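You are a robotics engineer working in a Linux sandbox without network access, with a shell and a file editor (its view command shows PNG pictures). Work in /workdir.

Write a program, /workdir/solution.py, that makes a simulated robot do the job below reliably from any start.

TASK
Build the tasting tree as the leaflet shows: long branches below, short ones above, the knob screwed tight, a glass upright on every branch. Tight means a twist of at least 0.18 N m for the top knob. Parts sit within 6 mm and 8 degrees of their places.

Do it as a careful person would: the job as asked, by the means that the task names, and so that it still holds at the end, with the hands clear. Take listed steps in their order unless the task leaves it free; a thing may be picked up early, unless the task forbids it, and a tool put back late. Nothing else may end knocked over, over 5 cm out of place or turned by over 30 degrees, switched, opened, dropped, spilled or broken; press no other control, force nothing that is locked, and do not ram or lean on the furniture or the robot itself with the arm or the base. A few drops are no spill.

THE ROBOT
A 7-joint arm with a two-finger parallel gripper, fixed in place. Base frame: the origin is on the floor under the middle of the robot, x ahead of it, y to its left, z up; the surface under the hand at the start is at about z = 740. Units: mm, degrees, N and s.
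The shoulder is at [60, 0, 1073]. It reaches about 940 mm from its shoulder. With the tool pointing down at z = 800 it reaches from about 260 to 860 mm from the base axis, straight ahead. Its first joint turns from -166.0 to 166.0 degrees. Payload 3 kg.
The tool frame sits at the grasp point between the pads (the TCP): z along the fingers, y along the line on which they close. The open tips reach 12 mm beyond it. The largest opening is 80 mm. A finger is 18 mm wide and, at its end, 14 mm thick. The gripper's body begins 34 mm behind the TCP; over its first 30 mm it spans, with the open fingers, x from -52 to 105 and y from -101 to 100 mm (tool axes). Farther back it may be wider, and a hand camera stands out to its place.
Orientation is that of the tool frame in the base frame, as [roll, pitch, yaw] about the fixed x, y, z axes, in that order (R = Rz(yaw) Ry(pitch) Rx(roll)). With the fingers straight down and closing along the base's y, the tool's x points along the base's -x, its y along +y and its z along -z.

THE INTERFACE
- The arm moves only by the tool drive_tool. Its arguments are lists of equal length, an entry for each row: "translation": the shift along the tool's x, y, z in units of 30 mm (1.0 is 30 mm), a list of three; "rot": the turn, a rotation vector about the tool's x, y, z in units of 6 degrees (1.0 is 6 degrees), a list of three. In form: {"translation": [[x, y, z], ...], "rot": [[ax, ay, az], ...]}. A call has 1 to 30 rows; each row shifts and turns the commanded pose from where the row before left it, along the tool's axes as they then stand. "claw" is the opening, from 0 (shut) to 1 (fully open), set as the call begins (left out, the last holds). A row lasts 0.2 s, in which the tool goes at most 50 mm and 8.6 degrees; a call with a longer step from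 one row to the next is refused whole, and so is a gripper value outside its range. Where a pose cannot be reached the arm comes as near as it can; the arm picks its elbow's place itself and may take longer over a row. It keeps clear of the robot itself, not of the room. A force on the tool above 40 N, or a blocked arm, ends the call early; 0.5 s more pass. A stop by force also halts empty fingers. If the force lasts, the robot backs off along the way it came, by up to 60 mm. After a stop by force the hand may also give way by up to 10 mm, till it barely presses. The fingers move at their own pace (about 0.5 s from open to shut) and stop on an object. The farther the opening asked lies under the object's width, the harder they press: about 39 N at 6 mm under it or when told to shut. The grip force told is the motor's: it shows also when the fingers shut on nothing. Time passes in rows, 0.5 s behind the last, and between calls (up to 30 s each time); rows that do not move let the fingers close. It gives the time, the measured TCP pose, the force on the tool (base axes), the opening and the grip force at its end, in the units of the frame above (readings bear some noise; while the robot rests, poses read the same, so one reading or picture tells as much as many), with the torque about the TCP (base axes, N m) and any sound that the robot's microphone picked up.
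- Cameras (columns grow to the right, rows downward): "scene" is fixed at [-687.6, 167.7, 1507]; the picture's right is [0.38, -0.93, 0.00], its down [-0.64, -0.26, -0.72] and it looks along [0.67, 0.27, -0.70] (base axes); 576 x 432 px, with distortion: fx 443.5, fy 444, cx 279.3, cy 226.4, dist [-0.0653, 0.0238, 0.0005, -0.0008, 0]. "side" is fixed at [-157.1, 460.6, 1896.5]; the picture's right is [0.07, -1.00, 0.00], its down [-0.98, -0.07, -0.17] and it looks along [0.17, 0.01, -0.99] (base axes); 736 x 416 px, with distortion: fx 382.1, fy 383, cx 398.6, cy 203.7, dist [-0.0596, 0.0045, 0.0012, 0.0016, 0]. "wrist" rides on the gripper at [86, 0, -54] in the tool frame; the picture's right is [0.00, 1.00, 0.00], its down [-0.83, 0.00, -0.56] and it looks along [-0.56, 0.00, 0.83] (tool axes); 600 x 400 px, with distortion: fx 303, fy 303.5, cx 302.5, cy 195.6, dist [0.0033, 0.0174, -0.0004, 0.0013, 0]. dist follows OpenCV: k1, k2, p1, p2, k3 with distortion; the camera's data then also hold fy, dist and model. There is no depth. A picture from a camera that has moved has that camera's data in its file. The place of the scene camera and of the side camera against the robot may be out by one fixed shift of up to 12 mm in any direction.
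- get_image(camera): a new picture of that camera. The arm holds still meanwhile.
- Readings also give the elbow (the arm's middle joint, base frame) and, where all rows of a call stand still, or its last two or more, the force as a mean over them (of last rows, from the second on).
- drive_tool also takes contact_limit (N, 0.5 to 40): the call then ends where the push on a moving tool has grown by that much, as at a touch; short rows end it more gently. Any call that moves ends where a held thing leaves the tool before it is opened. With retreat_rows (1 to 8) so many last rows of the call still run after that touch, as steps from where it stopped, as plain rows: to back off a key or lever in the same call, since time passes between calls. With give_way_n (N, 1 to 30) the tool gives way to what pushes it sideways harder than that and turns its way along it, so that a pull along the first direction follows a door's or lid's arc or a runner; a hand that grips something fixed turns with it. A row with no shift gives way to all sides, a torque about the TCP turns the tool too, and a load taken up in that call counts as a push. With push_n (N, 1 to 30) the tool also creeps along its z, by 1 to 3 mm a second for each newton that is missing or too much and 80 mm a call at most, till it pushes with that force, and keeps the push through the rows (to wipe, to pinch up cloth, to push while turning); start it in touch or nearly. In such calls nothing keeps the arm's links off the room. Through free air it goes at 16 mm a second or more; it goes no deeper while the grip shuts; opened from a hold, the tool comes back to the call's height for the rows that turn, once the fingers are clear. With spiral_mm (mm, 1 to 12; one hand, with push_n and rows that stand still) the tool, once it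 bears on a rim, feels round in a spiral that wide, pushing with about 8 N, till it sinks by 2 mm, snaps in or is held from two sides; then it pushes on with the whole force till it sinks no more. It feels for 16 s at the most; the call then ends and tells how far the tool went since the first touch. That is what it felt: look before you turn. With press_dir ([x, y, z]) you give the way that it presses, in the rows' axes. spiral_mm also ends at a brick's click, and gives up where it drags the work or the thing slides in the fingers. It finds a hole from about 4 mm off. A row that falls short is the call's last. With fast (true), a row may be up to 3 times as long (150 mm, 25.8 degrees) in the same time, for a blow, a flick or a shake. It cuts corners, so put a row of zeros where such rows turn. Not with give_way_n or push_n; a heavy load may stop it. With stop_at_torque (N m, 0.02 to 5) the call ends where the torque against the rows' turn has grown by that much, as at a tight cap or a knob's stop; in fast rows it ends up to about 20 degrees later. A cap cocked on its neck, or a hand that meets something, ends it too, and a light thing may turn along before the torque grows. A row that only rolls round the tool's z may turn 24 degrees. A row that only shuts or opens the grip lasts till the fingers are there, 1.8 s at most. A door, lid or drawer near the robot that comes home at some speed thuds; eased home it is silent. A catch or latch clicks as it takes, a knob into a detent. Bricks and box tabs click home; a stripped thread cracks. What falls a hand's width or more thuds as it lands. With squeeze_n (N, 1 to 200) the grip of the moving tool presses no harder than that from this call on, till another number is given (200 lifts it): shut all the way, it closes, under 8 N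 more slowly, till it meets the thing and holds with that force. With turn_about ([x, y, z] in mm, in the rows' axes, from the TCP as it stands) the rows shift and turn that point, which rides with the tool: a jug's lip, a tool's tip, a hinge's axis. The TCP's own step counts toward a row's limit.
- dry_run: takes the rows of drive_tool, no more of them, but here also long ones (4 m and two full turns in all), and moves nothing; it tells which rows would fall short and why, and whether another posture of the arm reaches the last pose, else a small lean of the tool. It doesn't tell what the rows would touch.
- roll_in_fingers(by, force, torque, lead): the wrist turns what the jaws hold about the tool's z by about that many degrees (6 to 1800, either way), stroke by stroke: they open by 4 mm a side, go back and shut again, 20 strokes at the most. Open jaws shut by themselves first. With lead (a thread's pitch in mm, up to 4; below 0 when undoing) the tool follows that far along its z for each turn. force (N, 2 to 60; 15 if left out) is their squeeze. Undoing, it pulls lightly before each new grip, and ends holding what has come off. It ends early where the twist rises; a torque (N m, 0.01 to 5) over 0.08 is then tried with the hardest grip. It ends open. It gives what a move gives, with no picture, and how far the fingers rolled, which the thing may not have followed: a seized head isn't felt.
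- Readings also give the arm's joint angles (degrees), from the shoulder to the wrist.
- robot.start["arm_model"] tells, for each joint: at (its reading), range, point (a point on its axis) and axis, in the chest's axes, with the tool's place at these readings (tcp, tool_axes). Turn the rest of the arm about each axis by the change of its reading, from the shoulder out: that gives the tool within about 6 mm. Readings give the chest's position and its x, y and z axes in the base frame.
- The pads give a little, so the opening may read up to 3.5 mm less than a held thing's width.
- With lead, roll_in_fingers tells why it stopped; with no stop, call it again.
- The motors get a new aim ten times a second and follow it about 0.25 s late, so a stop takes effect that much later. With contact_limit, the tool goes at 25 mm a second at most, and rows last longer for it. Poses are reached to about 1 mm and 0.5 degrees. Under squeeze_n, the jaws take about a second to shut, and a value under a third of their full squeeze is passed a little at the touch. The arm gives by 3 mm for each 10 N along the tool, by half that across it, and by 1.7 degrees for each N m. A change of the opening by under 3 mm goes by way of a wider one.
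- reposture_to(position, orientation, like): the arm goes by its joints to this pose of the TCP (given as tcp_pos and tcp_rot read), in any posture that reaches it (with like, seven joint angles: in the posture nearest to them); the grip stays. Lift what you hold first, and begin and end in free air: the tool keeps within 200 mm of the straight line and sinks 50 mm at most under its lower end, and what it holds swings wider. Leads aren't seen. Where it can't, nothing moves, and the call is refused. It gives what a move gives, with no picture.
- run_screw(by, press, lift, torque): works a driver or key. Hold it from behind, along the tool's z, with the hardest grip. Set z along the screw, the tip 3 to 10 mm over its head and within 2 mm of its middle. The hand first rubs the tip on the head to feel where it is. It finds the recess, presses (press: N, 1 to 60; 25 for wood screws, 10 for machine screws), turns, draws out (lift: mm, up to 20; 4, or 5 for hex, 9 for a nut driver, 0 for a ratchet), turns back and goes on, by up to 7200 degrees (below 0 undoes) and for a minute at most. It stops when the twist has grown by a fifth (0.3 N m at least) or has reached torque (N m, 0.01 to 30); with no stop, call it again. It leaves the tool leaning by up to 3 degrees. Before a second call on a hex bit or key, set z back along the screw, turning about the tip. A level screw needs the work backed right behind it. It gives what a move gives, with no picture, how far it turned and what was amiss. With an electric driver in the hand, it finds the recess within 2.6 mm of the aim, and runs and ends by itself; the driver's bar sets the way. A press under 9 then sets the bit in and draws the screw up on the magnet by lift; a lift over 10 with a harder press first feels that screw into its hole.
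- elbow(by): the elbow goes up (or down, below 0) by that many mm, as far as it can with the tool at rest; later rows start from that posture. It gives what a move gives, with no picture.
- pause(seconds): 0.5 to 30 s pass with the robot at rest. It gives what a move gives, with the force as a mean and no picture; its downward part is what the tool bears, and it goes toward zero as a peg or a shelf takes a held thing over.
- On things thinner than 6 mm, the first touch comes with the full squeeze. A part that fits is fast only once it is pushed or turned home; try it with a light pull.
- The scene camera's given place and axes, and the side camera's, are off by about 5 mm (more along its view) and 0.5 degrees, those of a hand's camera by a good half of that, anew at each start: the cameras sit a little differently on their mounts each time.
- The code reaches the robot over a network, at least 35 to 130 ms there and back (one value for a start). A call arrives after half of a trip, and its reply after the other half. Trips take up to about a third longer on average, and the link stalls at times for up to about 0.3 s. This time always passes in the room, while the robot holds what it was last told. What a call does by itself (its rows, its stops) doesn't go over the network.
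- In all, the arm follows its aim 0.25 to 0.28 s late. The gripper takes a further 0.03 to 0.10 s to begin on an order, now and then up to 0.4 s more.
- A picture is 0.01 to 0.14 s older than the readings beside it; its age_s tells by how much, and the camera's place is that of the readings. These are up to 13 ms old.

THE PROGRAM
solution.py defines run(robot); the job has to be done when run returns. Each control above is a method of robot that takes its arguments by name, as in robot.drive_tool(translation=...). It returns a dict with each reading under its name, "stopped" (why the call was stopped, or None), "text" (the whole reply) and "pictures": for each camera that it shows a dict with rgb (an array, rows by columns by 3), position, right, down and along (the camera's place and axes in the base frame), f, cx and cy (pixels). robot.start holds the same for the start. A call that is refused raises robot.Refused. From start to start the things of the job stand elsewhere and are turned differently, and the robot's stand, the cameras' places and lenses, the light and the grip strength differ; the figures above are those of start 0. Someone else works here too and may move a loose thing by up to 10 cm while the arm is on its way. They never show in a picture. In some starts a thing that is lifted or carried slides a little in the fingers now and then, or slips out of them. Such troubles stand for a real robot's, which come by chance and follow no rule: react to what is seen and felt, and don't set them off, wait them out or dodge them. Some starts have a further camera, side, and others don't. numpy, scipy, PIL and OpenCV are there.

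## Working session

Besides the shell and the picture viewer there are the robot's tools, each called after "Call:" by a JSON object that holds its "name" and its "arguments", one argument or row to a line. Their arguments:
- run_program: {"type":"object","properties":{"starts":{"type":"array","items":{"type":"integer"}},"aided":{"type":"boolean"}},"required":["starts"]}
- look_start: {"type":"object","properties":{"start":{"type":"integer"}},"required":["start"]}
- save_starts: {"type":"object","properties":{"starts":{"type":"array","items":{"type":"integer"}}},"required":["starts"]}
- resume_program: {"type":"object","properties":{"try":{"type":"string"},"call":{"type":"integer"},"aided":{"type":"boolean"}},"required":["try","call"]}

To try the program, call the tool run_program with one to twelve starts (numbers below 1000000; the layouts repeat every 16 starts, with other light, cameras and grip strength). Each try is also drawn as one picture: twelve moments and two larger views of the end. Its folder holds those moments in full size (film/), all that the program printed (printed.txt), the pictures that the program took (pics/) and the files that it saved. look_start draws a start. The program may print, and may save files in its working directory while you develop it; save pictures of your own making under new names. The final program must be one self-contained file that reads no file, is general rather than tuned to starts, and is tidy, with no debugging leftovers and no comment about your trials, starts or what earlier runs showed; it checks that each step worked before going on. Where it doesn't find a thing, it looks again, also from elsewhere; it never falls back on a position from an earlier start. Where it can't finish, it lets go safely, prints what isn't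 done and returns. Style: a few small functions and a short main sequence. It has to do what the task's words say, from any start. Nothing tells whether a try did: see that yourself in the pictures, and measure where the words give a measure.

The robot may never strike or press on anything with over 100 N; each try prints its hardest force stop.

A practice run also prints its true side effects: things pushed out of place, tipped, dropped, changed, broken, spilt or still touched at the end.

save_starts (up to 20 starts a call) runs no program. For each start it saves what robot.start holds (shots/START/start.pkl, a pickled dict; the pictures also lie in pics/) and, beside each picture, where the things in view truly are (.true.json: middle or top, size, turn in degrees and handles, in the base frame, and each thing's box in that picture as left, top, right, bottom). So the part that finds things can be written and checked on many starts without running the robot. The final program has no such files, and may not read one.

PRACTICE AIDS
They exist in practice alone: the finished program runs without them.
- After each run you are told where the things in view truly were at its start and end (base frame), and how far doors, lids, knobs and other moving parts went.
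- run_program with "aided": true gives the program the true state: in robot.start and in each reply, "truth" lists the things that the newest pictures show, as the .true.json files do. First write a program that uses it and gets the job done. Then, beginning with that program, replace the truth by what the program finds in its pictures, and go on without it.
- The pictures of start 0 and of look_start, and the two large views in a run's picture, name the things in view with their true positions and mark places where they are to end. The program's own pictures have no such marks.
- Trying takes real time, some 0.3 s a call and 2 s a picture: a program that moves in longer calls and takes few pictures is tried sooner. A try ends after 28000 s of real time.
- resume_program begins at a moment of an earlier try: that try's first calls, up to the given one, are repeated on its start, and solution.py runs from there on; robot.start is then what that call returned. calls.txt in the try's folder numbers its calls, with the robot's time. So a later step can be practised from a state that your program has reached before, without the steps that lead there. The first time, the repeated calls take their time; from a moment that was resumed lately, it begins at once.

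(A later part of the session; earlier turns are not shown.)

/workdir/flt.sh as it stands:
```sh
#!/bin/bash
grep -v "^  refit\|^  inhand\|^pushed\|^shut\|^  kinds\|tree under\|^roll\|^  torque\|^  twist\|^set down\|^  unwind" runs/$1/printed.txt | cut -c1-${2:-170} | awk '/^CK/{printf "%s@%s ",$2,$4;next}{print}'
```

```bash
cd /workdir; cat src/e_cell.py src/c_arm.py
```

```text
# ---------------------------------------------------------------- the work place

SWEEPS = ((495, 0, -17), (600, 60, -25), (420, 170, -34))
SEATED = (1, 1, 1, 0.3, 1, 1)
KNOB_TRAVEL = 5.5


def legs(corners):
    return [pose for a, b in zip(corners, corners[1:]) for pose in glide(a, b, 30.0)]


class Cell:
    """The arm, and what is known of the things round it."""

    def __init__(self, robot):
        self.robot, self.arm = robot, Arm(robot)
        self.drift, self.mount, self.calibrated = np.eye(4), np.eye(4), False
        self.steps, self.tight = leaflet_steps(), False
        self.leaflet, self.tree, self.loose, self.table, self.doubted = None, None, [], None, None
        self.held, self.grip, self.origin, self.unreached = None, None, None, []

    def places(self, filled):
        return [place for step in self.steps for place in step if (place.pose is not None) == filled]

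    def due(self):
        """The empty places of the first step that is not done."""
        return next(filter(None, ([place for place in step if place.pose is None] for step in self.steps)), [])

    def missing(self):
        return (collections.Counter(place.kind for place in self.places(False))
                - collections.Counter(part.kind for part in self.loose))

    def others(self, part):
        return [other for other in self.loose if other is not part]

    def besides(self, *parts):
        return [part for part in [self.leaflet, self.tree, self.held] + self.loose if part and part not in parts]

    def fill(self, place, pose):
        place.pose = pose
        self.tree.shape = tree_shape([(place.kind, place.pose) for place in self.places(True)])

    # ------------------------------------------------------------ moving about

    def top(self):
        return self.tree.cloud[:, 2].max() if self.tree else TABLE_Z + 250

    def level(self):
        """The height of the hand at which it, and what it holds, pass over the tree."""
        return self.top() + 25 + (self.grip[2, 3] if self.held else 15)

    def clears(self, hands, parts):
        """Whether the hand at these poses, and what it holds, keep well off the parts."""
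        if self.leaflet is None:
            return True
        room = Room([part for part in parts if part])
        return all(room.gap(hand) > 10 and (
            not self.held or room.gap_round(self.held.kind, hand @ inverse(self.grip)) > 10) for hand in hands)

    def climb(self, hand, level):
        """Poses from the hand's up to a level: straight up, or partly aside where the reach ends."""
        if level < hand[2, 3] + 2:
            return [hand]
        top = at_height(hand, level)
        aside = [raised(hand, max(LOW_TOP - hand[2, 3], 2)), within_reach(top)]
        if distance(aside[1], top) > 10 and level > LOW_TOP + 20 and self.clears(legs(aside), [self.tree]):
            return [hand] + aside
        return [hand, top]

    def way_to(self, goal, turn):
        """Up, across where the leaflet lets the hand pass, and down; the wrist ends at the turn given."""
        step = HANDLING[self.held.kind].pace if self.held else 45.0
        for level in self.level() + np.arange(0, 200, 20):
            up, down = (self.climb(pose, level) for pose in (self.arm.aim, goal))
            *across, end = glide(up[-1], down[-1], step, turn - self.arm.wrist)
            across = [within_reach(hand) for hand in across] + [end]
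            if self.clears(across, [self.leaflet]):
                break
        return legs(up) + across + legs(down[::-1])

    def go(self, goal, turn, **options):
        self.arm.follow(self.way_to(goal, turn), **options)
        if self.arm.reply["stopped"]:
            raise Trouble("a move was stopped: %s" % self.arm.reply["stopped"])
        return distance(self.arm.pose, goal) < 8 and np.linalg.norm(turn_of(inverse(goal) @ self.arm.pose)) < 3

    def unwind(self, turn=45.0):
        """Brings the arm back to its plain posture, high over the table, if it has wandered from that."""
        if abs(self.arm.reply["joint angles"][2]) > 35:
            angle = min(azimuth(self.arm.aim), 100)
            rest = hand_at(apply(shift(*SHOULDER, rz=angle), [520, 0, TABLE_Z + 350]), angle + turn)
            if not self.go(rest, turn):
                self.arm.follow(legs(self.climb(self.arm.aim, rest[2, 3])))
            before = np.round(self.arm.reply["joint angles"]), self.arm.reply["clock"]  #dev
            self.arm.straighten(rest)
            print("  unwind", *before, np.round(self.arm.reply["joint angles"]), self.arm.reply["clock"])  #dev

    def travel(self, goal, **options):
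        """Goes to a pose over the top of things, in another posture if need be; tells whether the hand got there."""
        usual = wrist_turn(goal)
        if self.go(goal, usual, **options):
            return True
        for turn in [usual] + [other for other in (usual - 360, usual + 360) if -150 < other < 240]:
            print("  fell short", round(usual), round(turn), self.arm.reply["joint angles"])  #dev
            self.unwind(np.clip(turn, -90, 180))
            if self.go(goal, turn, **options):
                return True
        self.unreached.append(goal)
        return False

    def can_pass(self, goals):
        """Whether the arm reaches some poses, none of which lies over or under one that it has failed to reach."""
        return not any(distance(at_height(missed, goal[2, 3]), goal) < 15
                       and np.linalg.norm(turn_of(inverse(missed) @ goal)) < 6
                       for missed in self.unreached for goal in goals) and self.arm.can_pass(goals)

    # ------------------------------------------------------------ looking

    def look(self):
        view = View(self.robot.get_image(camera="wrist")["pictures"]["wrist"], self.arm.pose, self.arm.opening)
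        view.camera = self.drift @ view.stated @ self.mount
        if self.held:
            self.held.pose = view.hand @ inverse(self.grip)
        return view

    def look_from(self, hand, **options):
        """A picture from a pose, or from as near it as the reach, the tree and the leaflet allow."""
        for _ in range(20):
            if self.clears([within_reach(hand)], [self.leaflet, self.tree]):
                break
            hand = hand @ shift(*-15 * CAMERA_LOOKS)
        self.travel(within_reach(hand), **options)
        return self.look()

    def look_round(self, point):
        """Close pictures of a point from four sides."""
        outward = bearing(point[:2] - SHOULDER)
        return [self.look_from(looking_at(point, outward + heading, lean, 250), claw=1.0)
                for heading, lean in ((170, 0), (90, -25), (0, 0), (-80, -25))]

    def overview(self, radius, turn, lean):
        """Pictures from high above, along the table as far as it is seen to go."""
        fixed = [View(picture) for name, picture in self.robot.start["pictures"].items() if name != "wrist"]
        angles, views = list(np.arange(-40.0, 111, 25)), []
        while True:
            top = table_top(fixed + views, 25.0)[:, :2] - SHOULDER
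            spans = bearing(top[np.hypot(*top.T) < 750].T)
            over = [angle for angle in angles if spans.min() + 5 < angle < spans.max() - 5]
            if not over:
                return views
            now = azimuth(self.arm.pose)
            angle = min(over if views else (over[0], over[-1]), key=lambda angle: abs(angle - now))
            angles.remove(angle)
            point = apply(shift(*SHOULDER, rz=angle), [radius, 0, TABLE_Z + 445])
            views.append(self.look_from(hand_at(point, angle + turn, lean), claw=1.0))

    # ------------------------------------------------------------ taking stock

    def refit(self, part, views, span=6.0, play=ON_TABLE):
        """Takes a part's pose from pictures, if they show it near where it was."""
        trial, others = part.copy(), self.besides(part)
        angles = [0] if part.kind in ROUND else range(-12, 13, 3) if part.kind in DISH_AT and span > 4 else [0, -4, 4]
        scan(trial, views, others, mesh(span, 1.0), yaws(angles, DISH_AT.get(part.kind, 0) * (span > 4)))
        if not part.fallen:
            fit(trial, views, others, play)
        trace("refit", part, trial, views, others)  #dev
        if support(trial, views, others)[0] < SEEN:
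            return False
        part.pose = trial.pose
        return True

    def check(self, place, views):
        """Records, and tells, whether the pictures show a part sitting in a place."""
        self.fill(place, None)
        seat = raised(self.tree.pose @ place.seat, 0.6 * KNOB_TRAVEL * (place.kind == "knob" and not self.tight))
        part = Part(place.kind, seat)
        if self.refit(part, views, 3.0, SEATED) and distance(part.pose, seat) < 4.5 and tilt_of(part.pose) < 5:
            self.fill(place, inverse(self.tree.pose) @ part.pose if place.kind in DISH_AT else place.seat)
        return place.pose is not None

    def calibrate(self, views):
        """Finds how the camera sits on the hand, from pictures of the bare foot from four sides."""
        equations = np.vstack([np.hstack([np.eye(3), -view.hand[:3, :3]]) for view in views] + [np.eye(6)[2:3]])
        offsets = np.concatenate([view.hand[:3, 3] - view.stated[:3, 3] for view in views] + [[0]])
        drift, foot = shift(*np.linalg.lstsq(equations, offsets, rcond=None)[0][:3]), self.tree.copy()
        for view in views:
            view.camera = drift @ view.stated
        scan(foot, views, [], mesh(9, 1.5), yaws([0]))
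        fit(foot, views, play=(5, 5, 3, 0, 0, 5), reaches=(8, 6, 4, 3, 2, 1.5, 1.5), mount_play=(3, 3, 5, .5, .5, .5))
        trace("calibrate", self.tree, foot, views, [])  #dev
        if min(support(foot, [view])[0] for view in views) < 0.55:
            raise Trouble("the foot did not stay in its place")
        self.drift, self.mount = drift, inverse(drift @ views[0].stated) @ views[0].camera
        self.tree.pose, self.calibrated = foot.pose, True

    def inspect(self):
        """Takes the tree's pose from close pictures, and checks its glasses and the places that are due."""
        views = self.look_round(np.r_[self.tree.at[:2], self.top() - 105])
        if not self.calibrated:
            self.calibrate(views)
        elif not self.refit(self.tree, views):
            raise Trouble("the tree did not stay in its place")
        for place in itertools.chain(*self.steps):
            if place in self.due() or place.kind == "glass" and place.pose is not None:
                self.check(place, views)
        return views

    def find_tree(self, views, grid):
        """Tells whether the pictures show the foot, in its old place or anywhere else."""
        if self.places(True) and self.refit(self.tree, views):
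            return True
        found = find_foot(self.tree or Part("foot", np.eye(4)), views, grid, [self.leaflet])
        if found and self.calibrated:
            found.pose[2, 3] = self.tree.at[2]
        self.tree = found or self.tree
        return found is not None

    def examine(self, spot):
        """Looks closely at a spot, and takes note of a missing part that lies there."""
        views = self.look_round(spot)
        others = [other for other in self.besides() if other is self.leaflet or np.linalg.norm(other.at - spot) < 280]
        kinds = set(self.missing()) | (set(DISH_AT) if set(DISH_AT) & set(self.missing()) else set())
        part = find_fallen(sorted(kinds), spot, self.tree.at[2], views, others)
        part and trace("fallen", Part(part.kind, shift(*spot)), part, views, others)  #dev
        if part and part.score > (SEEN if part.kind == "knob" else 0.52):
            self.loose.append(part)

    def search_fallen(self, views):
        """Examines what stands out from the table and the tree, as long as parts are missing."""
        near = self.tree.at + mesh(150, 6.0)
        points = np.vstack([table_top(views, 6.0) + [0, 0, z] for z in (10, 22)]
                           + [near + [0, 0, z] for z in range(34, 210, 12)])
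        spots = red_spots(views, points, self.besides()) if "knob" in self.missing() else []
        for spot in spots + strange_spots(views, points, self.table, self.besides()):
            if self.missing():
                self.examine(spot)

    def survey(self):
        """Finds the leaflet, the tree and the loose parts, from other sides too if some are missing."""
        seen, close, self.loose = [], [], []
        for sweep in SWEEPS:
            views = self.overview(*sweep)
            seen += views
            self.leaflet, self.table, grid = find_leaflet(seen), table_top(seen, 20.0), table_top(seen, 3.0)
            if not close and self.find_tree(views, grid):
                close = self.inspect()
                for view in seen:
                    view.camera = self.drift @ view.stated @ self.mount
            if close:
                grid[:, 2] = self.table[:, 2] = self.tree.at[2]
                self.loose += [part for part in find_parts(self.missing(), views, grid, self.besides())
                               if not (self.doubted and distance(part.pose, self.doubted.pose) < 20)]
                if self.missing() and sweep != SWEEPS[0]:
                    self.search_fallen(seen + close)
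                if not self.missing():
                    return
        if not close:
            raise Trouble("the foot was not found")
# ---------------------------------------------------------------- the arm

GENTLE_SQUEEZE, FULL_SQUEEZE = 20, 200


def rows_between(poses):
    steps = [inverse(a) @ b for a, b in zip(poses, poses[1:])]
    return {"translation": [(step[:3, 3] / 30).tolist() for step in steps],
            "rot": [(turn_of(step) / 6).tolist() for step in steps]}


def in_rows(poses):
    """The poses after the first, with more between them wherever a step is too long for a row."""
    rows = []
    for a, b in zip(poses, poses[1:]):
        step = np.r_[(inverse(a) @ b)[:3, 3], turn_of(inverse(a) @ b)]
        count = 1 + int(max(np.linalg.norm(step[:3]) / 49, np.linalg.norm(step[3:]) / 8.5))
        rows += [a @ shift(*step * k / count) for k in range(1, count + 1)]
    return rows


def heading_of(hand):
    return bearing(hand[:3, 1]) - 90


def azimuth(pose):
    return bearing(pose[:2, 3] - SHOULDER)


def radius_of(pose):
    return np.linalg.norm(pose[:2, 3] - SHOULDER)


def wrist_turn(hand):
    """The hand's heading against the direction from the shoulder, in the range that the wrist has there."""
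    return wrap(heading_of(hand) - azimuth(hand), np.interp(azimuth(hand), (88, 110), (-134, -120)))


def glide(start, end, step, wrist=0.0, ease=True):
    """Poses on an arc round the shoulder, the wrist turning by about `wrist`."""
    swing = wrap(azimuth(end) - azimuth(start))
    spin = swing + wrist + wrap(heading_of(end) - heading_of(start) - swing - wrist)
    tip = turn_of(inverse(start) @ shift(rz=-spin) @ end)
    radii, heights = np.array([radius_of(start), radius_of(end)]), np.array([start[2, 3], end[2, 3]])
    length = np.linalg.norm([np.radians(swing) * radii.max(), np.ptp(radii), np.ptp(heights)])
    pace = np.ones(int(np.ceil(max(length / step, np.hypot(spin, np.linalg.norm(tip)) / 7.5, 1))))
    if ease and len(pace) > 1:
        pace = np.r_[0.3, 0.7, pace[1:], 0.7, 0.3]
    poses = []
    for t in np.cumsum(pace) / pace.sum():
        pose = shift(rz=spin * t) @ start @ shift(0, 0, 0, *tip * t)
        pose[:3, 3] = apply(shift(*SHOULDER, rz=azimuth(start) + swing * t),
                            [radii @ [1 - t, t], 0, heights @ [1 - t, t]])
        poses.append(pose)
    return poses


class Arm:
    """Moves the hand to poses, keeping an estimate of the pose that the motors aim at."""

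    def __init__(self, robot):
        self.robot = robot
        self.reply = robot.start
        self.aim = self.pose

    @property
    def pose(self):
        pose = shift(*self.reply["tcp_pos"])
        pose[:3, :3] = Rotation.from_euler("xyz", self.reply["tcp_rot"], degrees=True).as_matrix()
        return pose

    @property
    def opening(self):
        return self.reply["gripper_width"]

    @property
    def force(self):
        return np.array(self.reply.get("mean force", self.reply["wrist_force"]), float)

    @property
    def wrist(self):
        """The wrist's turn as it stands, which may lie a little outside its usual range."""
        return wrap(wrist_turn(self.aim), -self.reply["joint angles"][6] - 180)

    def note(self, reply, trust=1.0):
        """Takes in a reply; `trust` is how far the aim's estimate follows the measured pose."""
        self.reply = reply
        error = inverse(self.aim) @ self.pose
        if reply["stopped"] or np.linalg.norm(error[:3, 3]) > 8:
            trust = 1.0
        self.aim = self.aim @ shift(*trust * error[:3, 3], *trust * turn_of(error))

    def follow(self, poses, trust=0.6, **options):
        """Runs through the poses; tells whether the hand got to the last without a stop."""
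        while poses:
            poses = in_rows([self.aim] + poses)
            count = -(-len(poses) // ((len(poses) + 29) // 30))
            part, poses = poses[:count], poses[count:]
            reply = self.robot.drive_tool(**rows_between([self.aim] + part), **options)
            self.aim = part[-1]
            self.note(reply, trust)
            if reply["stopped"] or distance(self.pose, part[-1]) > 12:
                return False
        return True

    def move(self, goal, step=40.0, still=0, **options):
        return self.follow(glide(self.aim, goal, step, ease=step > 10) + [goal] * still, **options)

    def rest(self, rows=3, trust=0.0, **options):
        return self.follow([self.aim] * rows, trust, **options)

    def shut(self, squeeze=FULL_SQUEEZE, trust=0.0):
        """Closes the fingers; from wide open they close gently, and only then press hard."""
        for force in sorted({GENTLE_SQUEEZE if self.opening > 40 else squeeze, squeeze}):
            self.rest(4, trust, claw=0.0, squeeze_n=force)

    def straighten(self, goal):
        """Goes by the joints to a pose in free air, in the posture that has the elbow on top."""
        angles = Rotation.from_matrix(goal[:3, :3]).as_euler("xyz", degrees=True).tolist()
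        joints = [float(azimuth(goal)), 0, 0, 120, 0, 60, -float(wrist_turn(goal))]
        try:
            self.note(self.robot.reposture_to(position=goal[:3, 3].tolist(), orientation=angles, like=joints))
        except self.robot.Refused as reason:
            print("The arm keeps its posture: %s." % reason)

    def can_pass(self, goals):
        """Whether the arm reaches these poses one after the other."""
        poses, turn = [self.aim], self.wrist
        for goal in goals:
            way = glide(poses[-1], goal, 40.0, wrist_turn(goal) - turn, ease=False)
            poses, turn = poses + way[::-1][::6][::-1], wrist_turn(goal)
        return "would fall short" not in self.robot.dry_run(**rows_between(poses))
```

```bash
cd /workdir; ./flt.sh 043_start74 | grep -v "hyp\|way left" | head -150
```

```text
  calibrate foot #0 [ 1.49 -5.05  0.11  0.    0.   -0.  ] 0.72/1562
['l', 'l', 'l', 's', 's', 'l', 's', 's', 's', 'h', 'k', 'g', 'g', 'g', 'g', 'g', 'g', 'g', 'g']
Moving a short branch to a free spot.
Setback: a move was stopped: stopped in row 11: the held thing left the tool; the commanded pose is now the measured one.
['l', 'l', 'l', 's', 'l', 's', 's', 's', 's', 'h', 'k', 'g', 'g', 'g', 'g', 'g', 'g', 'g', 'g']
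Moving a short branch to a free spot.
Moving a hub to a free spot.
Moving a knob to a free spot.
p3_148@148 Moving a sleeve to a free spot.
p3_166@166 Setback: a move was stopped: stopped in row 8: the held thing left the tool; the commanded pose is now the measured one.
['l', 's', 's', 's', 's', 's', 'k', 'g', 'g', 'g', 'g', 'g', 'g', 'g', 'g', 'h']
p3_194@194 Setback: the long branch is not where it was.
  fallen long branch #45 [  22.34  -77.25    9.1   -92.63 -116.61   43.07] 0.65/897
['s', 's', 's', 's', 's', 'k', 'g', 'g', 'g', 'g', 'g', 'g', 'g', 'g', 'h', 'l']
Pushing a lying long branch.
tipped t 538.6 F [ 0.4 -0.4  0. ] w 0.1 g 30.7 [ 0.95  0.69  0.49 -0.3  -0.3  -0.33]  
  fallen long branch #46 [  -9.96  -62.37    9.19 -129.34  -55.72   21.44] 0.68/925
Pushing a lying long branch.
tipped t 592.1 F [0.8 0.  0.5] w 0.1 g 30.7 [-0.72  0.67  0.29  0.1  -0.1   0.19]  
  fallen long branch #47 [ -41.17  -19.31    9.59 -136.74   25.84   -9.28] 0.65/895
Pushing a lying long branch.
tipped t 647.8 F [0.6 0.6 0.8] w 0.0 g 31.2 [ 0.51 -0.84 -0.71 -0.   -0.2  -0.01]  {'heard': 'thud, thud'}
  fallen long branch #48 [ -42.26   25.5     9.02 -109.34   93.73  -35.73] 0.62/821
p3_275@275 Setback: found no long branch that can be brought to the tree.
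  fallen long branch #52 [ -16.87   60.09    8.42 -109.48   93.86  -36.13] 0.62/911
  fallen short branch #53 [  6.04  19.68 -12.26  55.5  -65.54 -50.07] 0.22/709
  fallen long branch #54 [  88.25   32.74   -3.47   12.16 -125.26  -95.18] 0.08/674
  fallen long branch #55 [ -14.19   38.43    6.04 -110.59   96.25  -34.37] 0.69/96
  fallen short branch #56 [-60.39  37.1  -14.69   0.     0.   -38.97] 0.00/0
['s', 's', 's', 's', 'k', 'g', 'g', 'g', 'g', 'g', 'g', 'g', 'g', 'h', 'l', 'l', 's']
p3_350@350 Setback: found no long branch that can be brought to the tree.
  fallen long branch #60 [ -17.35   59.02    9.48 -109.51   93.95  -36.01] 0.63/908
  fallen long branch #61 [  0.38 -61.4    9.1   97.91 115.05  39.28] 0.09/404
  fallen long branch #62 [ 64.93  57.37  26.03 -78.92 144.73   4.83] 0.06/745
  fallen long branch #63 [ -21.97   31.67    4.63 -111.39   85.77  -38.67] 0.54/418
  fallen short branch #64 [-60.33  33.57 -15.34   0.     0.   -37.27] 0.63/66
['s', 's', 's', 's', 'k', 'g', 'g', 'g', 'g', 'g', 'g', 'g', 'g', 'h', 'l', 'l', 's']
p3_425@425 Setback: found no long branch that can be brought to the tree.
Not done: 1 x long branch not in place; 1 x sleeve not in place; 1 x hub not in place; 1 x knob not in place; 4 x short branch not in place; 8 x glass not in place; the k
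```

```bash
cd /workdir; for s in 64 65 66 68 76 78 79; do echo "== $s"; ./flt.sh 043_start$s 130 | sed 's/p[0-9]*_[0-9]*@[0-9]* //g' | grep -v "hyp\|way left\|calibrate\|^\[" | grep -v '^$'; done; ls runs/043_start74 runs/043_start74/film
```

```text
== 64
Moving a knob to a free spot.
chest position: [-0.1, -0.1, 1073.1]
chest axes: [[1.0, 0.0, 0.0], [0.0, 1.0, 0.0], [0.0, 0.0, 1.0]]
stopped in row 6: the torque grew by the amount asked; the commanded pose is now the measured one
Setback: the glass did not come up.
  fallen glass #94 [ -1.86  -5.33 -15.69   0.     0.   144.  ] 0.79/417
The tree is built, with the knob tight and a glass on every branch.
== 65
Moving a short branch to a free spot.
Setback: the long branch is not where it was.
Moving a knob to a free spot.
spiral t 232.3 F [ 0.81 -0.54  1.87] w 7.9 g 24.0 [ 1.21  0.1   5.1  -0.06 -1.   -0.85] row 5: it sank and bears again, or is h {'
Setback: the long branch has moved too far in the fingers.
spiral t 439.2 F [ 0.42 -1.22  3.45] w 7.9 g 23.9 [ 0.36  0.4   2.22  0.04 -0.06 -0.21]  {'the tool went since the first touch': [
Moving a long branch to a free spot.
spiral t 539.5 F [0.88 0.16 3.07] w 7.8 g 23.9 [-1.27  0.13  2.41  0.12 -0.49 -0.29]  {'the tool went since the first touch': [-0.
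spiral t 659.9 F [-0.23 -0.64  2.74] w 26.8 g 23.1 [-1.56  1.38  5.69  0.03  0.21 -0.01] row 5: it sank and bears again, or is h {
chest position: [-0.1, -0.0, 1072.9]
chest axes: [[1.0, 0.0, 0.0], [0.0, 1.0, 0.0], [0.0, 0.0, 1.0]]
stopped in row 4: the torque grew by the amount asked; the commanded pose is now the measured one
spiral t 885.2 F [ 0.45 -0.22  1.28] w 7.7 g 23.7 [-0.97  1.04  0.9   0.34  0.33  0.23] row 5: it sank and bears again, or is h {'
The tree is built, with the knob tight and a glass on every branch.
== 66
Moving a hub to a free spot.
Setback: the hub is not where it was.
Moving a hub to a free spot.
Moving a long branch to a free spot.
spiral t 330.2 F [-0.21 -0.58  1.78] w 7.7 g 22.7 [-0.77 -0.14  4.46  0.27 -1.11  0.7 ] row 5: it sank and bears again, or is h {'
chest position: [0.1, 0.0, 1073.0]
chest axes: [[1.0, 0.0, 0.0], [0.0, 1.0, 0.0], [0.0, 0.0, 1.0]]
stopped in row 8: the torque grew by the amount asked; the commanded pose is now the measured one
Moving a short branch to a free spot.
Setback: a move was stopped: stopped in row 21: the held thing left the tool; the commanded pose is now the measured one.
The tree is built, with the knob tight and a glass on every branch.
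== 68
spiral t 121.6 F [ 0.03 -0.04  1.64] w 7.9 g 36.5 [ 0.64  0.62  0.95  0.3  -0.05  0.62] row 5: it sank and bears again, or is h {'
spiral t 168.2 F [-0.04 -0.54  1.47] w 7.9 g 37.2 [ 0.89 -0.5   0.57 -0.36  0.4   0.6 ] row 5: it sank and bears again, or is h {'
spiral t 299.7 F [0.44 0.61 1.4 ] w 58.6 g 36.4 [-1.2   0.78 -0.11  0.24  0.15  0.45] row 5: it sank and bears again, or is h {'th
chest position: [-0.1, 0.0, 1072.9]
chest axes: [[1.0, 0.0, 0.0], [0.0, 1.0, 0.0], [0.0, 0.0, 1.0]]
stopped in row 6: the torque grew by the amount asked; the commanded pose is now the measured one
spiral t 625.5 F [-0.52 -0.2   1.75] w 7.3 g 37.0 [-0.16 -0.3   1.04 -0.   -0.05  0.95] row 5: it sank and bears again, or is h {'
Setback: the glass would not go in.
The tree is built, with the knob tight and a glass on every branch.
== 76
Moving a short branch to a free spot.
Moving a hub to a free spot.
spiral t 145.2 F [-1.01 -0.26  1.55] w 8.0 g 33.8 [-0.37 -0.24  0.38 -0.19 -0.66  0.24] row 5: it sank and bears again, or is h {'
chest position: [-0.2, 0.2, 1073.0]
chest axes: [[1.0, 0.0, 0.0], [0.0, 1.0, 0.0], [0.0, 0.0, 1.0]]
stopped in row 13: the torque grew by the amount asked; the commanded pose is now the measured one
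The tree is built, with the knob tight and a glass on every branch.
== 78
Moving a knob to a free spot.
Setback: the long branch is not between the fingers.
spiral t 253.9 F [-0.67 -0.06  1.42] w 7.8 g 40.2 [-0.42 -1.    0.53 -0.02 -0.48  0.01] row 5: it sank and bears again, or is h {'
Moving a long branch to a free spot.
Setback: the long branch did not stay where it was put.
chest position: [-0.1, -0.1, 1072.9]
chest axes: [[1.0, 0.0, 0.0], [0.0, 1.0, 0.0], [0.0, 0.0, 1.0]]
stopped in row 4: the torque grew by the amount asked; the commanded pose is now the measured one
Setback: a move was stopped: stopped in row 10: the held thing left the tool; the commanded pose is now the measured one.
Moving a short branch to a free spot.
Setback: the short branch is not between the fingers.
Moving a short branch to a free spot.
Setback: the short branch is not between the fingers.
Moving a short branch to a free spot.
spiral t 985.2 F [ 0.49 -0.45  1.24] w 7.6 g 40.0 [ 0.88  0.75 -2.81  0.33  0.17 -0.13] row 5: it sank and bears again, or is h {'
The tree is built, with the knob tight and a glass on every branch.
== 79
Moving a hub to a free spot.
Setback: the hub is not between the fingers.
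Moving a hub to a free spot.
Moving a glass to a free spot.
chest position: [-0.2, -0.1, 1072.9]
chest axes: [[1.0, 0.0, 0.0], [0.0, 1.0, 0.0], [0.0, 0.0, 1.0]]
stopped in row 4: the torque grew by the amount asked; the commanded pose is now the measured one
Moving a glass to a free spot.
The tree is built, with the knob tight and a glass on every branch.
runs/043_start74:
calls.txt
film
film.png
log.pkl
p0_85.ck
p1_107.ck
p2_127.ck
p3_148.ck
p3_166.ck
p3_194.ck
p3_275.ck
p3_350.ck
p3_425.ck
pics
printed.txt
shot000.jpg
shot001.jpg
shot002.jpg
shot003.jpg
shot004.jpg
shot005.jpg
shot006.jpg
shot007.jpg
shot008.jpg
shot009.jpg
shot010.jpg
shot011.jpg
shot012.jpg
shot013.jpg
shot014.jpg
shot015.jpg
shot016.jpg
shot017.jpg
shot018.jpg
shot019.jpg
shot020.jpg
shot021.jpg
shot022.jpg
shot023.jpg
shot024.jpg
shot025.jpg
shot026.jpg
shot027.jpg
shot028.jpg
shot029.jpg
shot030.jpg
shot031.jpg
shot032.jpg
shot033.jpg
shot034.jpg
shot035.jpg
shot036.jpg
shot037.jpg
shot038.jpg
shot039.jpg
shot040.jpg
shot041.jpg
shot042.jpg
shot043.jpg
shot044.jpg
shot045.jpg
shot046.jpg
shot047.jpg
shot048.jpg
shot049.jpg
shot050.jpg
shot051.jpg
shot052.jpg
shot053.jpg
shot054.jpg
shot055.jpg
shot056.jpg
shot057.jpg
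shot058.jpg
shot059.jpg
shot060.jpg
shot061.jpg
shot062.jpg
shot063.jpg
shot064.jpg
solution.py

runs/043_start74/film:
00_0s.png
01_43s.png
02_84s.png
03_132s.png
04_188s.png
05_268s.png
06_420s.png
07_583s.png
08_774s.png
09_941s.png
10_1122s.png
11_1290s.png
```

```bash
cd /workdir; cat src/a_geometry.py
```

```text
"""Builds the tasting tree in the leaflet's order, guided by the wrist camera.

Lengths are in mm, angles in degrees, and poses are 4 x 4 matrices in the base frame.
"""
import collections
import functools
import itertools
from typing import NamedTuple

import cv2
import numpy as np
from scipy.spatial import ConvexHull, Delaunay, KDTree
from scipy.spatial.transform import Rotation

TABLE_Z = 740.0
SHOULDER = np.array([60.0, 0.0])
SHOULDER_Z = 1073.0
CAMERA_AT = np.array([86.0, 0.0, -54.0])
CAMERA_LOOKS = np.array([-0.56, 0.0, 0.83])


class Trouble(Exception):
    """A step did not work out."""


class Impasse(Trouble):
    """No way was found to do a step."""


# ---------------------------------------------------------------- poses

def shift(x=0.0, y=0.0, z=0.0, rx=0.0, ry=0.0, rz=0.0):
    """The pose of a shift and a rotation vector."""
    pose = np.eye(4)
    pose[:3, :3] = cv2.Rodrigues(np.radians([float(rx), ry, rz]))[0]
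    pose[:3, 3] = x, y, z
    return pose


def inverse(pose):
    return np.linalg.inv(pose)


def apply(pose, points):
    return np.asarray(points, float) @ pose[:3, :3].T + pose[:3, 3]


def turn_of(pose):
    return Rotation.from_matrix(pose[:3, :3]).as_rotvec(degrees=True)


def bearing(vector):
    return np.degrees(np.arctan2(vector[1], vector[0]))


def wrap(angle, low=-180.0, period=360.0):
    return (angle - low) % period + low


def tilt_of(pose):
    return np.degrees(np.arccos(np.clip(pose[2, 2], -1, 1)))


def distance(a, b):
    return np.linalg.norm(a[:3, 3] - b[:3, 3])


def raised(pose, by):
    return shift(z=by) @ pose


def at_height(pose, z):
    return raised(pose, z - pose[2, 3])


def backed(hand, by):
    return hand @ shift(z=-by)


def hand_at(point, heading, lean=0.0):
    """Fingers down, the camera facing along `heading`; `lean` tips the hand to the camera's side."""
    return shift(*point, rz=heading) @ shift(ry=180.0 - lean)


def looking_at(point, heading, lean, away):
    """The hand's pose that puts a point in the middle of the wrist camera's picture."""
    return hand_at(point, heading, lean) @ shift(*-(CAMERA_AT + away * CAMERA_LOOKS))


# ---------------------------------------------------------------- shapes

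def line(a, b, step, least=3):
    """Points between two ends, with their direction."""
    length = np.linalg.norm(b - a)
    count = max(least, int(length / step))
    along = (np.arange(count) + 0.7) / (count + 0.4)
    return np.hstack([a + np.outer(along, b - a), np.tile((b - a) / length, (count, 1))])


def circle(x, radius, z):
    """Points round a level circle, with their direction."""
    a = np.linspace(0, 2 * np.pi, int(np.clip(2.4 * radius, 16, 96)), endpoint=False)
    return np.c_[x + radius * np.cos(a), radius * np.sin(a), z + 0 * a, -np.sin(a), np.cos(a), 0 * a]


def square(half, frame):
    corners = apply(frame, [[half, half, 0], [-half, half, 0], [-half, -half, 0], [half, -half, 0]])
    return np.vstack([line(corners[i - 1], corners[i], 2.0) for i in range(4)])


def crossed(enter, leave):
    """Whether rays that enter and leave a solid at these shares of their length pass through it."""
    return (leave > np.maximum(enter, 0) + 1e-6) & (enter < 1)


class Box:
    def __init__(self, xs, ys, zs, **turn):
        low, high = np.sort(np.array([xs, ys, zs], float), axis=1).T
        self.half = (high - low) / 2
        self.frame = shift(**turn) @ shift(*(high + low) / 2)
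        self.into = inverse(self.frame)
        self.corners = apply(self.frame, np.array(list(itertools.product((-1, 1), repeat=3))) * self.half)

    def edges(self):
        return np.vstack([line(self.corners[i], self.corners[i | bit], 3.0)
                          for i in range(8) for bit in (1, 2, 4) if not i & bit])

    def contour(self, eye):
        return np.empty((0, 6))

    def cloud(self):
        ticks = [np.linspace(-half, half, int(half / 4.5) + 2) for half in self.half]
        return apply(self.frame, list(itertools.product(*ticks)))

    def hides(self, points, eye, slack):
        start = apply(self.into, points)
        ray = apply(self.into, eye) - start + 1e-9
        a, b = (-self.half - slack - start) / ray, (self.half + slack - start) / ray
        return crossed(np.minimum(a, b).max(1), np.maximum(a, b).min(1))

    def gap(self, points):
        outside = np.abs(apply(self.into, points)) - self.half
        return np.linalg.norm(np.maximum(outside, 0), axis=1) + np.minimum(outside.max(1), 0)


class Round:
    """An upright cylinder or cone about a point of the x axis."""

    def __init__(self, radius, z0, z1, top=None, x=0.0):
        self.x, self.r0, self.r1, self.z0, self.z1 = x, radius, top or radius, z0, z1

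    def edges(self):
        return np.vstack([circle(self.x, self.r0, self.z0), circle(self.x, self.r1, self.z1)])

    def contour(self, eye):
        to_eye = eye[:2] - [self.x, 0]
        radius = self.r0 + (self.r1 - self.r0) * (eye[2] - self.z0) / (self.z1 - self.z0)
        if abs(radius) >= np.linalg.norm(to_eye):
            return np.empty((0, 6))
        spread = np.degrees(np.arccos(radius / np.linalg.norm(to_eye)))
        sides = [shift(self.x, rz=bearing(to_eye) + side * spread) for side in (-1, 1)]
        return np.vstack([line(*apply(side, [[self.r0, 0, self.z0], [self.r1, 0, self.z1]]), 3.0)
                          for side in sides])

    def cloud(self):
        levels = np.linspace(0, 1, int((self.z1 - self.z0) / 12) + 2)
        wall = [circle(self.x, self.r0 + t * (self.r1 - self.r0), self.z0 + t * (self.z1 - self.z0))
                for t in levels]
        lid = [circle(self.x, r, self.z1) for r in np.arange(self.r1 - 14, 0, -14)]
        return np.vstack(wall + lid)[::2, :3]

    def hides(self, points, eye, slack):
        start, ray = points - [self.x, 0, 0], eye - points + 1e-9
        radius = np.clip(self.r0 + (self.r1 - self.r0) * (points[:, 2] - self.z0) / (self.z1 - self.z0),
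                         self.r0, self.r1) if slack < 0 else self.r1
        a, b = (ray[:, :2] ** 2).sum(1), (start[:, :2] * ray[:, :2]).sum(1)
        root = np.sqrt(np.maximum(b * b - a * ((start[:, :2] ** 2).sum(1) - (radius + slack) ** 2), 0))
        low, high = (self.z0 - slack - start[:, 2]) / ray[:, 2], (self.z1 + slack - start[:, 2]) / ray[:, 2]
        return crossed(np.maximum((-b - root) / a, np.minimum(low, high)),
                       np.minimum((root - b) / a, np.maximum(low, high)))

    def gap(self, points):
        radial = np.hypot(points[:, 0] - self.x, points[:, 1]) - self.r1
        axial = np.maximum(self.z0 - points[:, 2], points[:, 2] - self.z1)
        return np.hypot(np.maximum(radial, 0), np.maximum(axial, 0)) + np.minimum(np.maximum(radial, axial), 0)


class Shape:
    """Solids, with marks (further edges that show on them) and bulk (further space to keep out of)."""

    def __init__(self, solids, marks=(), bulk=()):
        self.solids, self.marks, self.bulk = solids, list(marks), list(bulk)

    def edges(self):
        return np.vstack([solid.edges() for solid in self.solids] + self.marks)

    def cloud(self):
        return np.vstack([solid.cloud() for solid in self.solids + self.bulk])

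    def hides(self, points, eye, slack):
        return np.any([solid.hides(points, eye, slack) for solid in self.solids], axis=0)

    def outline(self, eye):
        """The edges in sight from a point of the shape's own frame."""
        edges = np.vstack([self.edges] + [solid.contour(eye) for solid in self.solids])
        return edges[~self.hides(edges[:, :3], eye, -0.25)]

    def gap(self, points):
        return np.min([solid.gap(points) for solid in self.solids], axis=0)


class Placed:
    """A shape at a pose, as one solid of a larger shape."""

    def __init__(self, shape, pose):
        self.shape, self.pose, self.into = shape, pose, inverse(pose)

    def edges(self):
        return np.empty((0, 6))

    def contour(self, eye):
        edges = self.shape.outline(apply(self.into, eye))
        return np.hstack([apply(self.pose, edges[:, :3]), edges[:, 3:] @ self.pose[:3, :3].T])

    def cloud(self):
        return apply(self.pose, self.shape.cloud)

    def hides(self, points, eye, slack):
        return self.shape.hides(apply(self.into, points), apply(self.into, eye), slack)

    def gap(self, points):
        return self.shape.gap(apply(self.into, points))


SOCKET_RADIUS = 21.0
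LOWER_HUB_TOP, UPPER_HUB_TOP, STUD_TOP = 69.0, 163.0, 174.0
PEG, DISH_FLOOR = 19.0, 3.0
DISH_AT = {"long branch": 84.0, "short branch": 55.0}


def sockets(z):
    return [square(4.1, shift(rz=90 * k) @ shift(SOCKET_RADIUS, 0, z)) for k in range(4)]


def branch(dish):
    """The origin is under the peg, and x points to the dish."""
    end, wide = dish - 24.9, (-3.9, 3.9)
    return Shape([Round(24.7, 0, 12.3, x=dish), Box((-3.7, end), wide, (19, 30)),
                  Box(wide, wide, (0, 19)), Box((end - 7.6, end), wide, (0, 19))], [circle(dish, 22.2, 12.3)])


SHAPES = {
    "foot": Shape([Round(74.8, 0, 14.2), Round(29.6, 45, LOWER_HUB_TOP), Round(2.7, UPPER_HUB_TOP, STUD_TOP),
                   Box((-3.65, 3.65), (-3.65, 3.65), (LOWER_HUB_TOP, UPPER_HUB_TOP), rz=45)],
                  sockets(LOWER_HUB_TOP)),
    "long branch": branch(DISH_AT["long branch"]),
    "short branch": branch(DISH_AT["short branch"]),
    "sleeve": Shape([Round(11.9, 0, 70)], [circle(0, 7.0, 70)]),
    "hub": Shape([Round(29.6, 0, 24)], sockets(24) + [square(4.1, shift(z=24))]),
    "knob": Shape([Round(10.4, 0, 16.3), Round(13.75, 16.3, 34.5)], bulk=[Round(4, 34.5, 40)]),
    "glass": Shape([Round(19.2, 0, 68.2, top=26.1)]),
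    "leaflet": Shape([Box((0, 297), (-210, 210), (-1, 1), ry=-60)],
                     bulk=[Box((0, 302), (-215, 215), (-5, 5), ry=-60)]),
}


def fingers(opening, shut=80.0):
    """The fingers at an opening, or the space that they sweep from there till they are shut on something."""
    return [Box(xs, (side * (min(opening, shut) / 2 + inner), side * (opening / 2 + outer)), zs) for side in (-1, 1)
            for xs, inner, outer, zs in (((-9, 9), 0, 15, (-8, 12)), ((-10.5, 10.5), 3, 27, (-34, -8)))]


class Part:
    def __init__(self, kind, pose, shape=None):
        self.kind, self.pose, self.shape = kind, pose, shape or SHAPES[kind]
        self.score, self.parked, self.fallen = 0.0, 0, False

    def copy(self, change=np.eye(4)):
        return Part(self.kind, self.pose @ change, self.shape)

    @property
    def at(self):
        return self.pose[:3, 3]

    @property
    def cloud(self):
        return apply(self.pose, self.shape.cloud)
```

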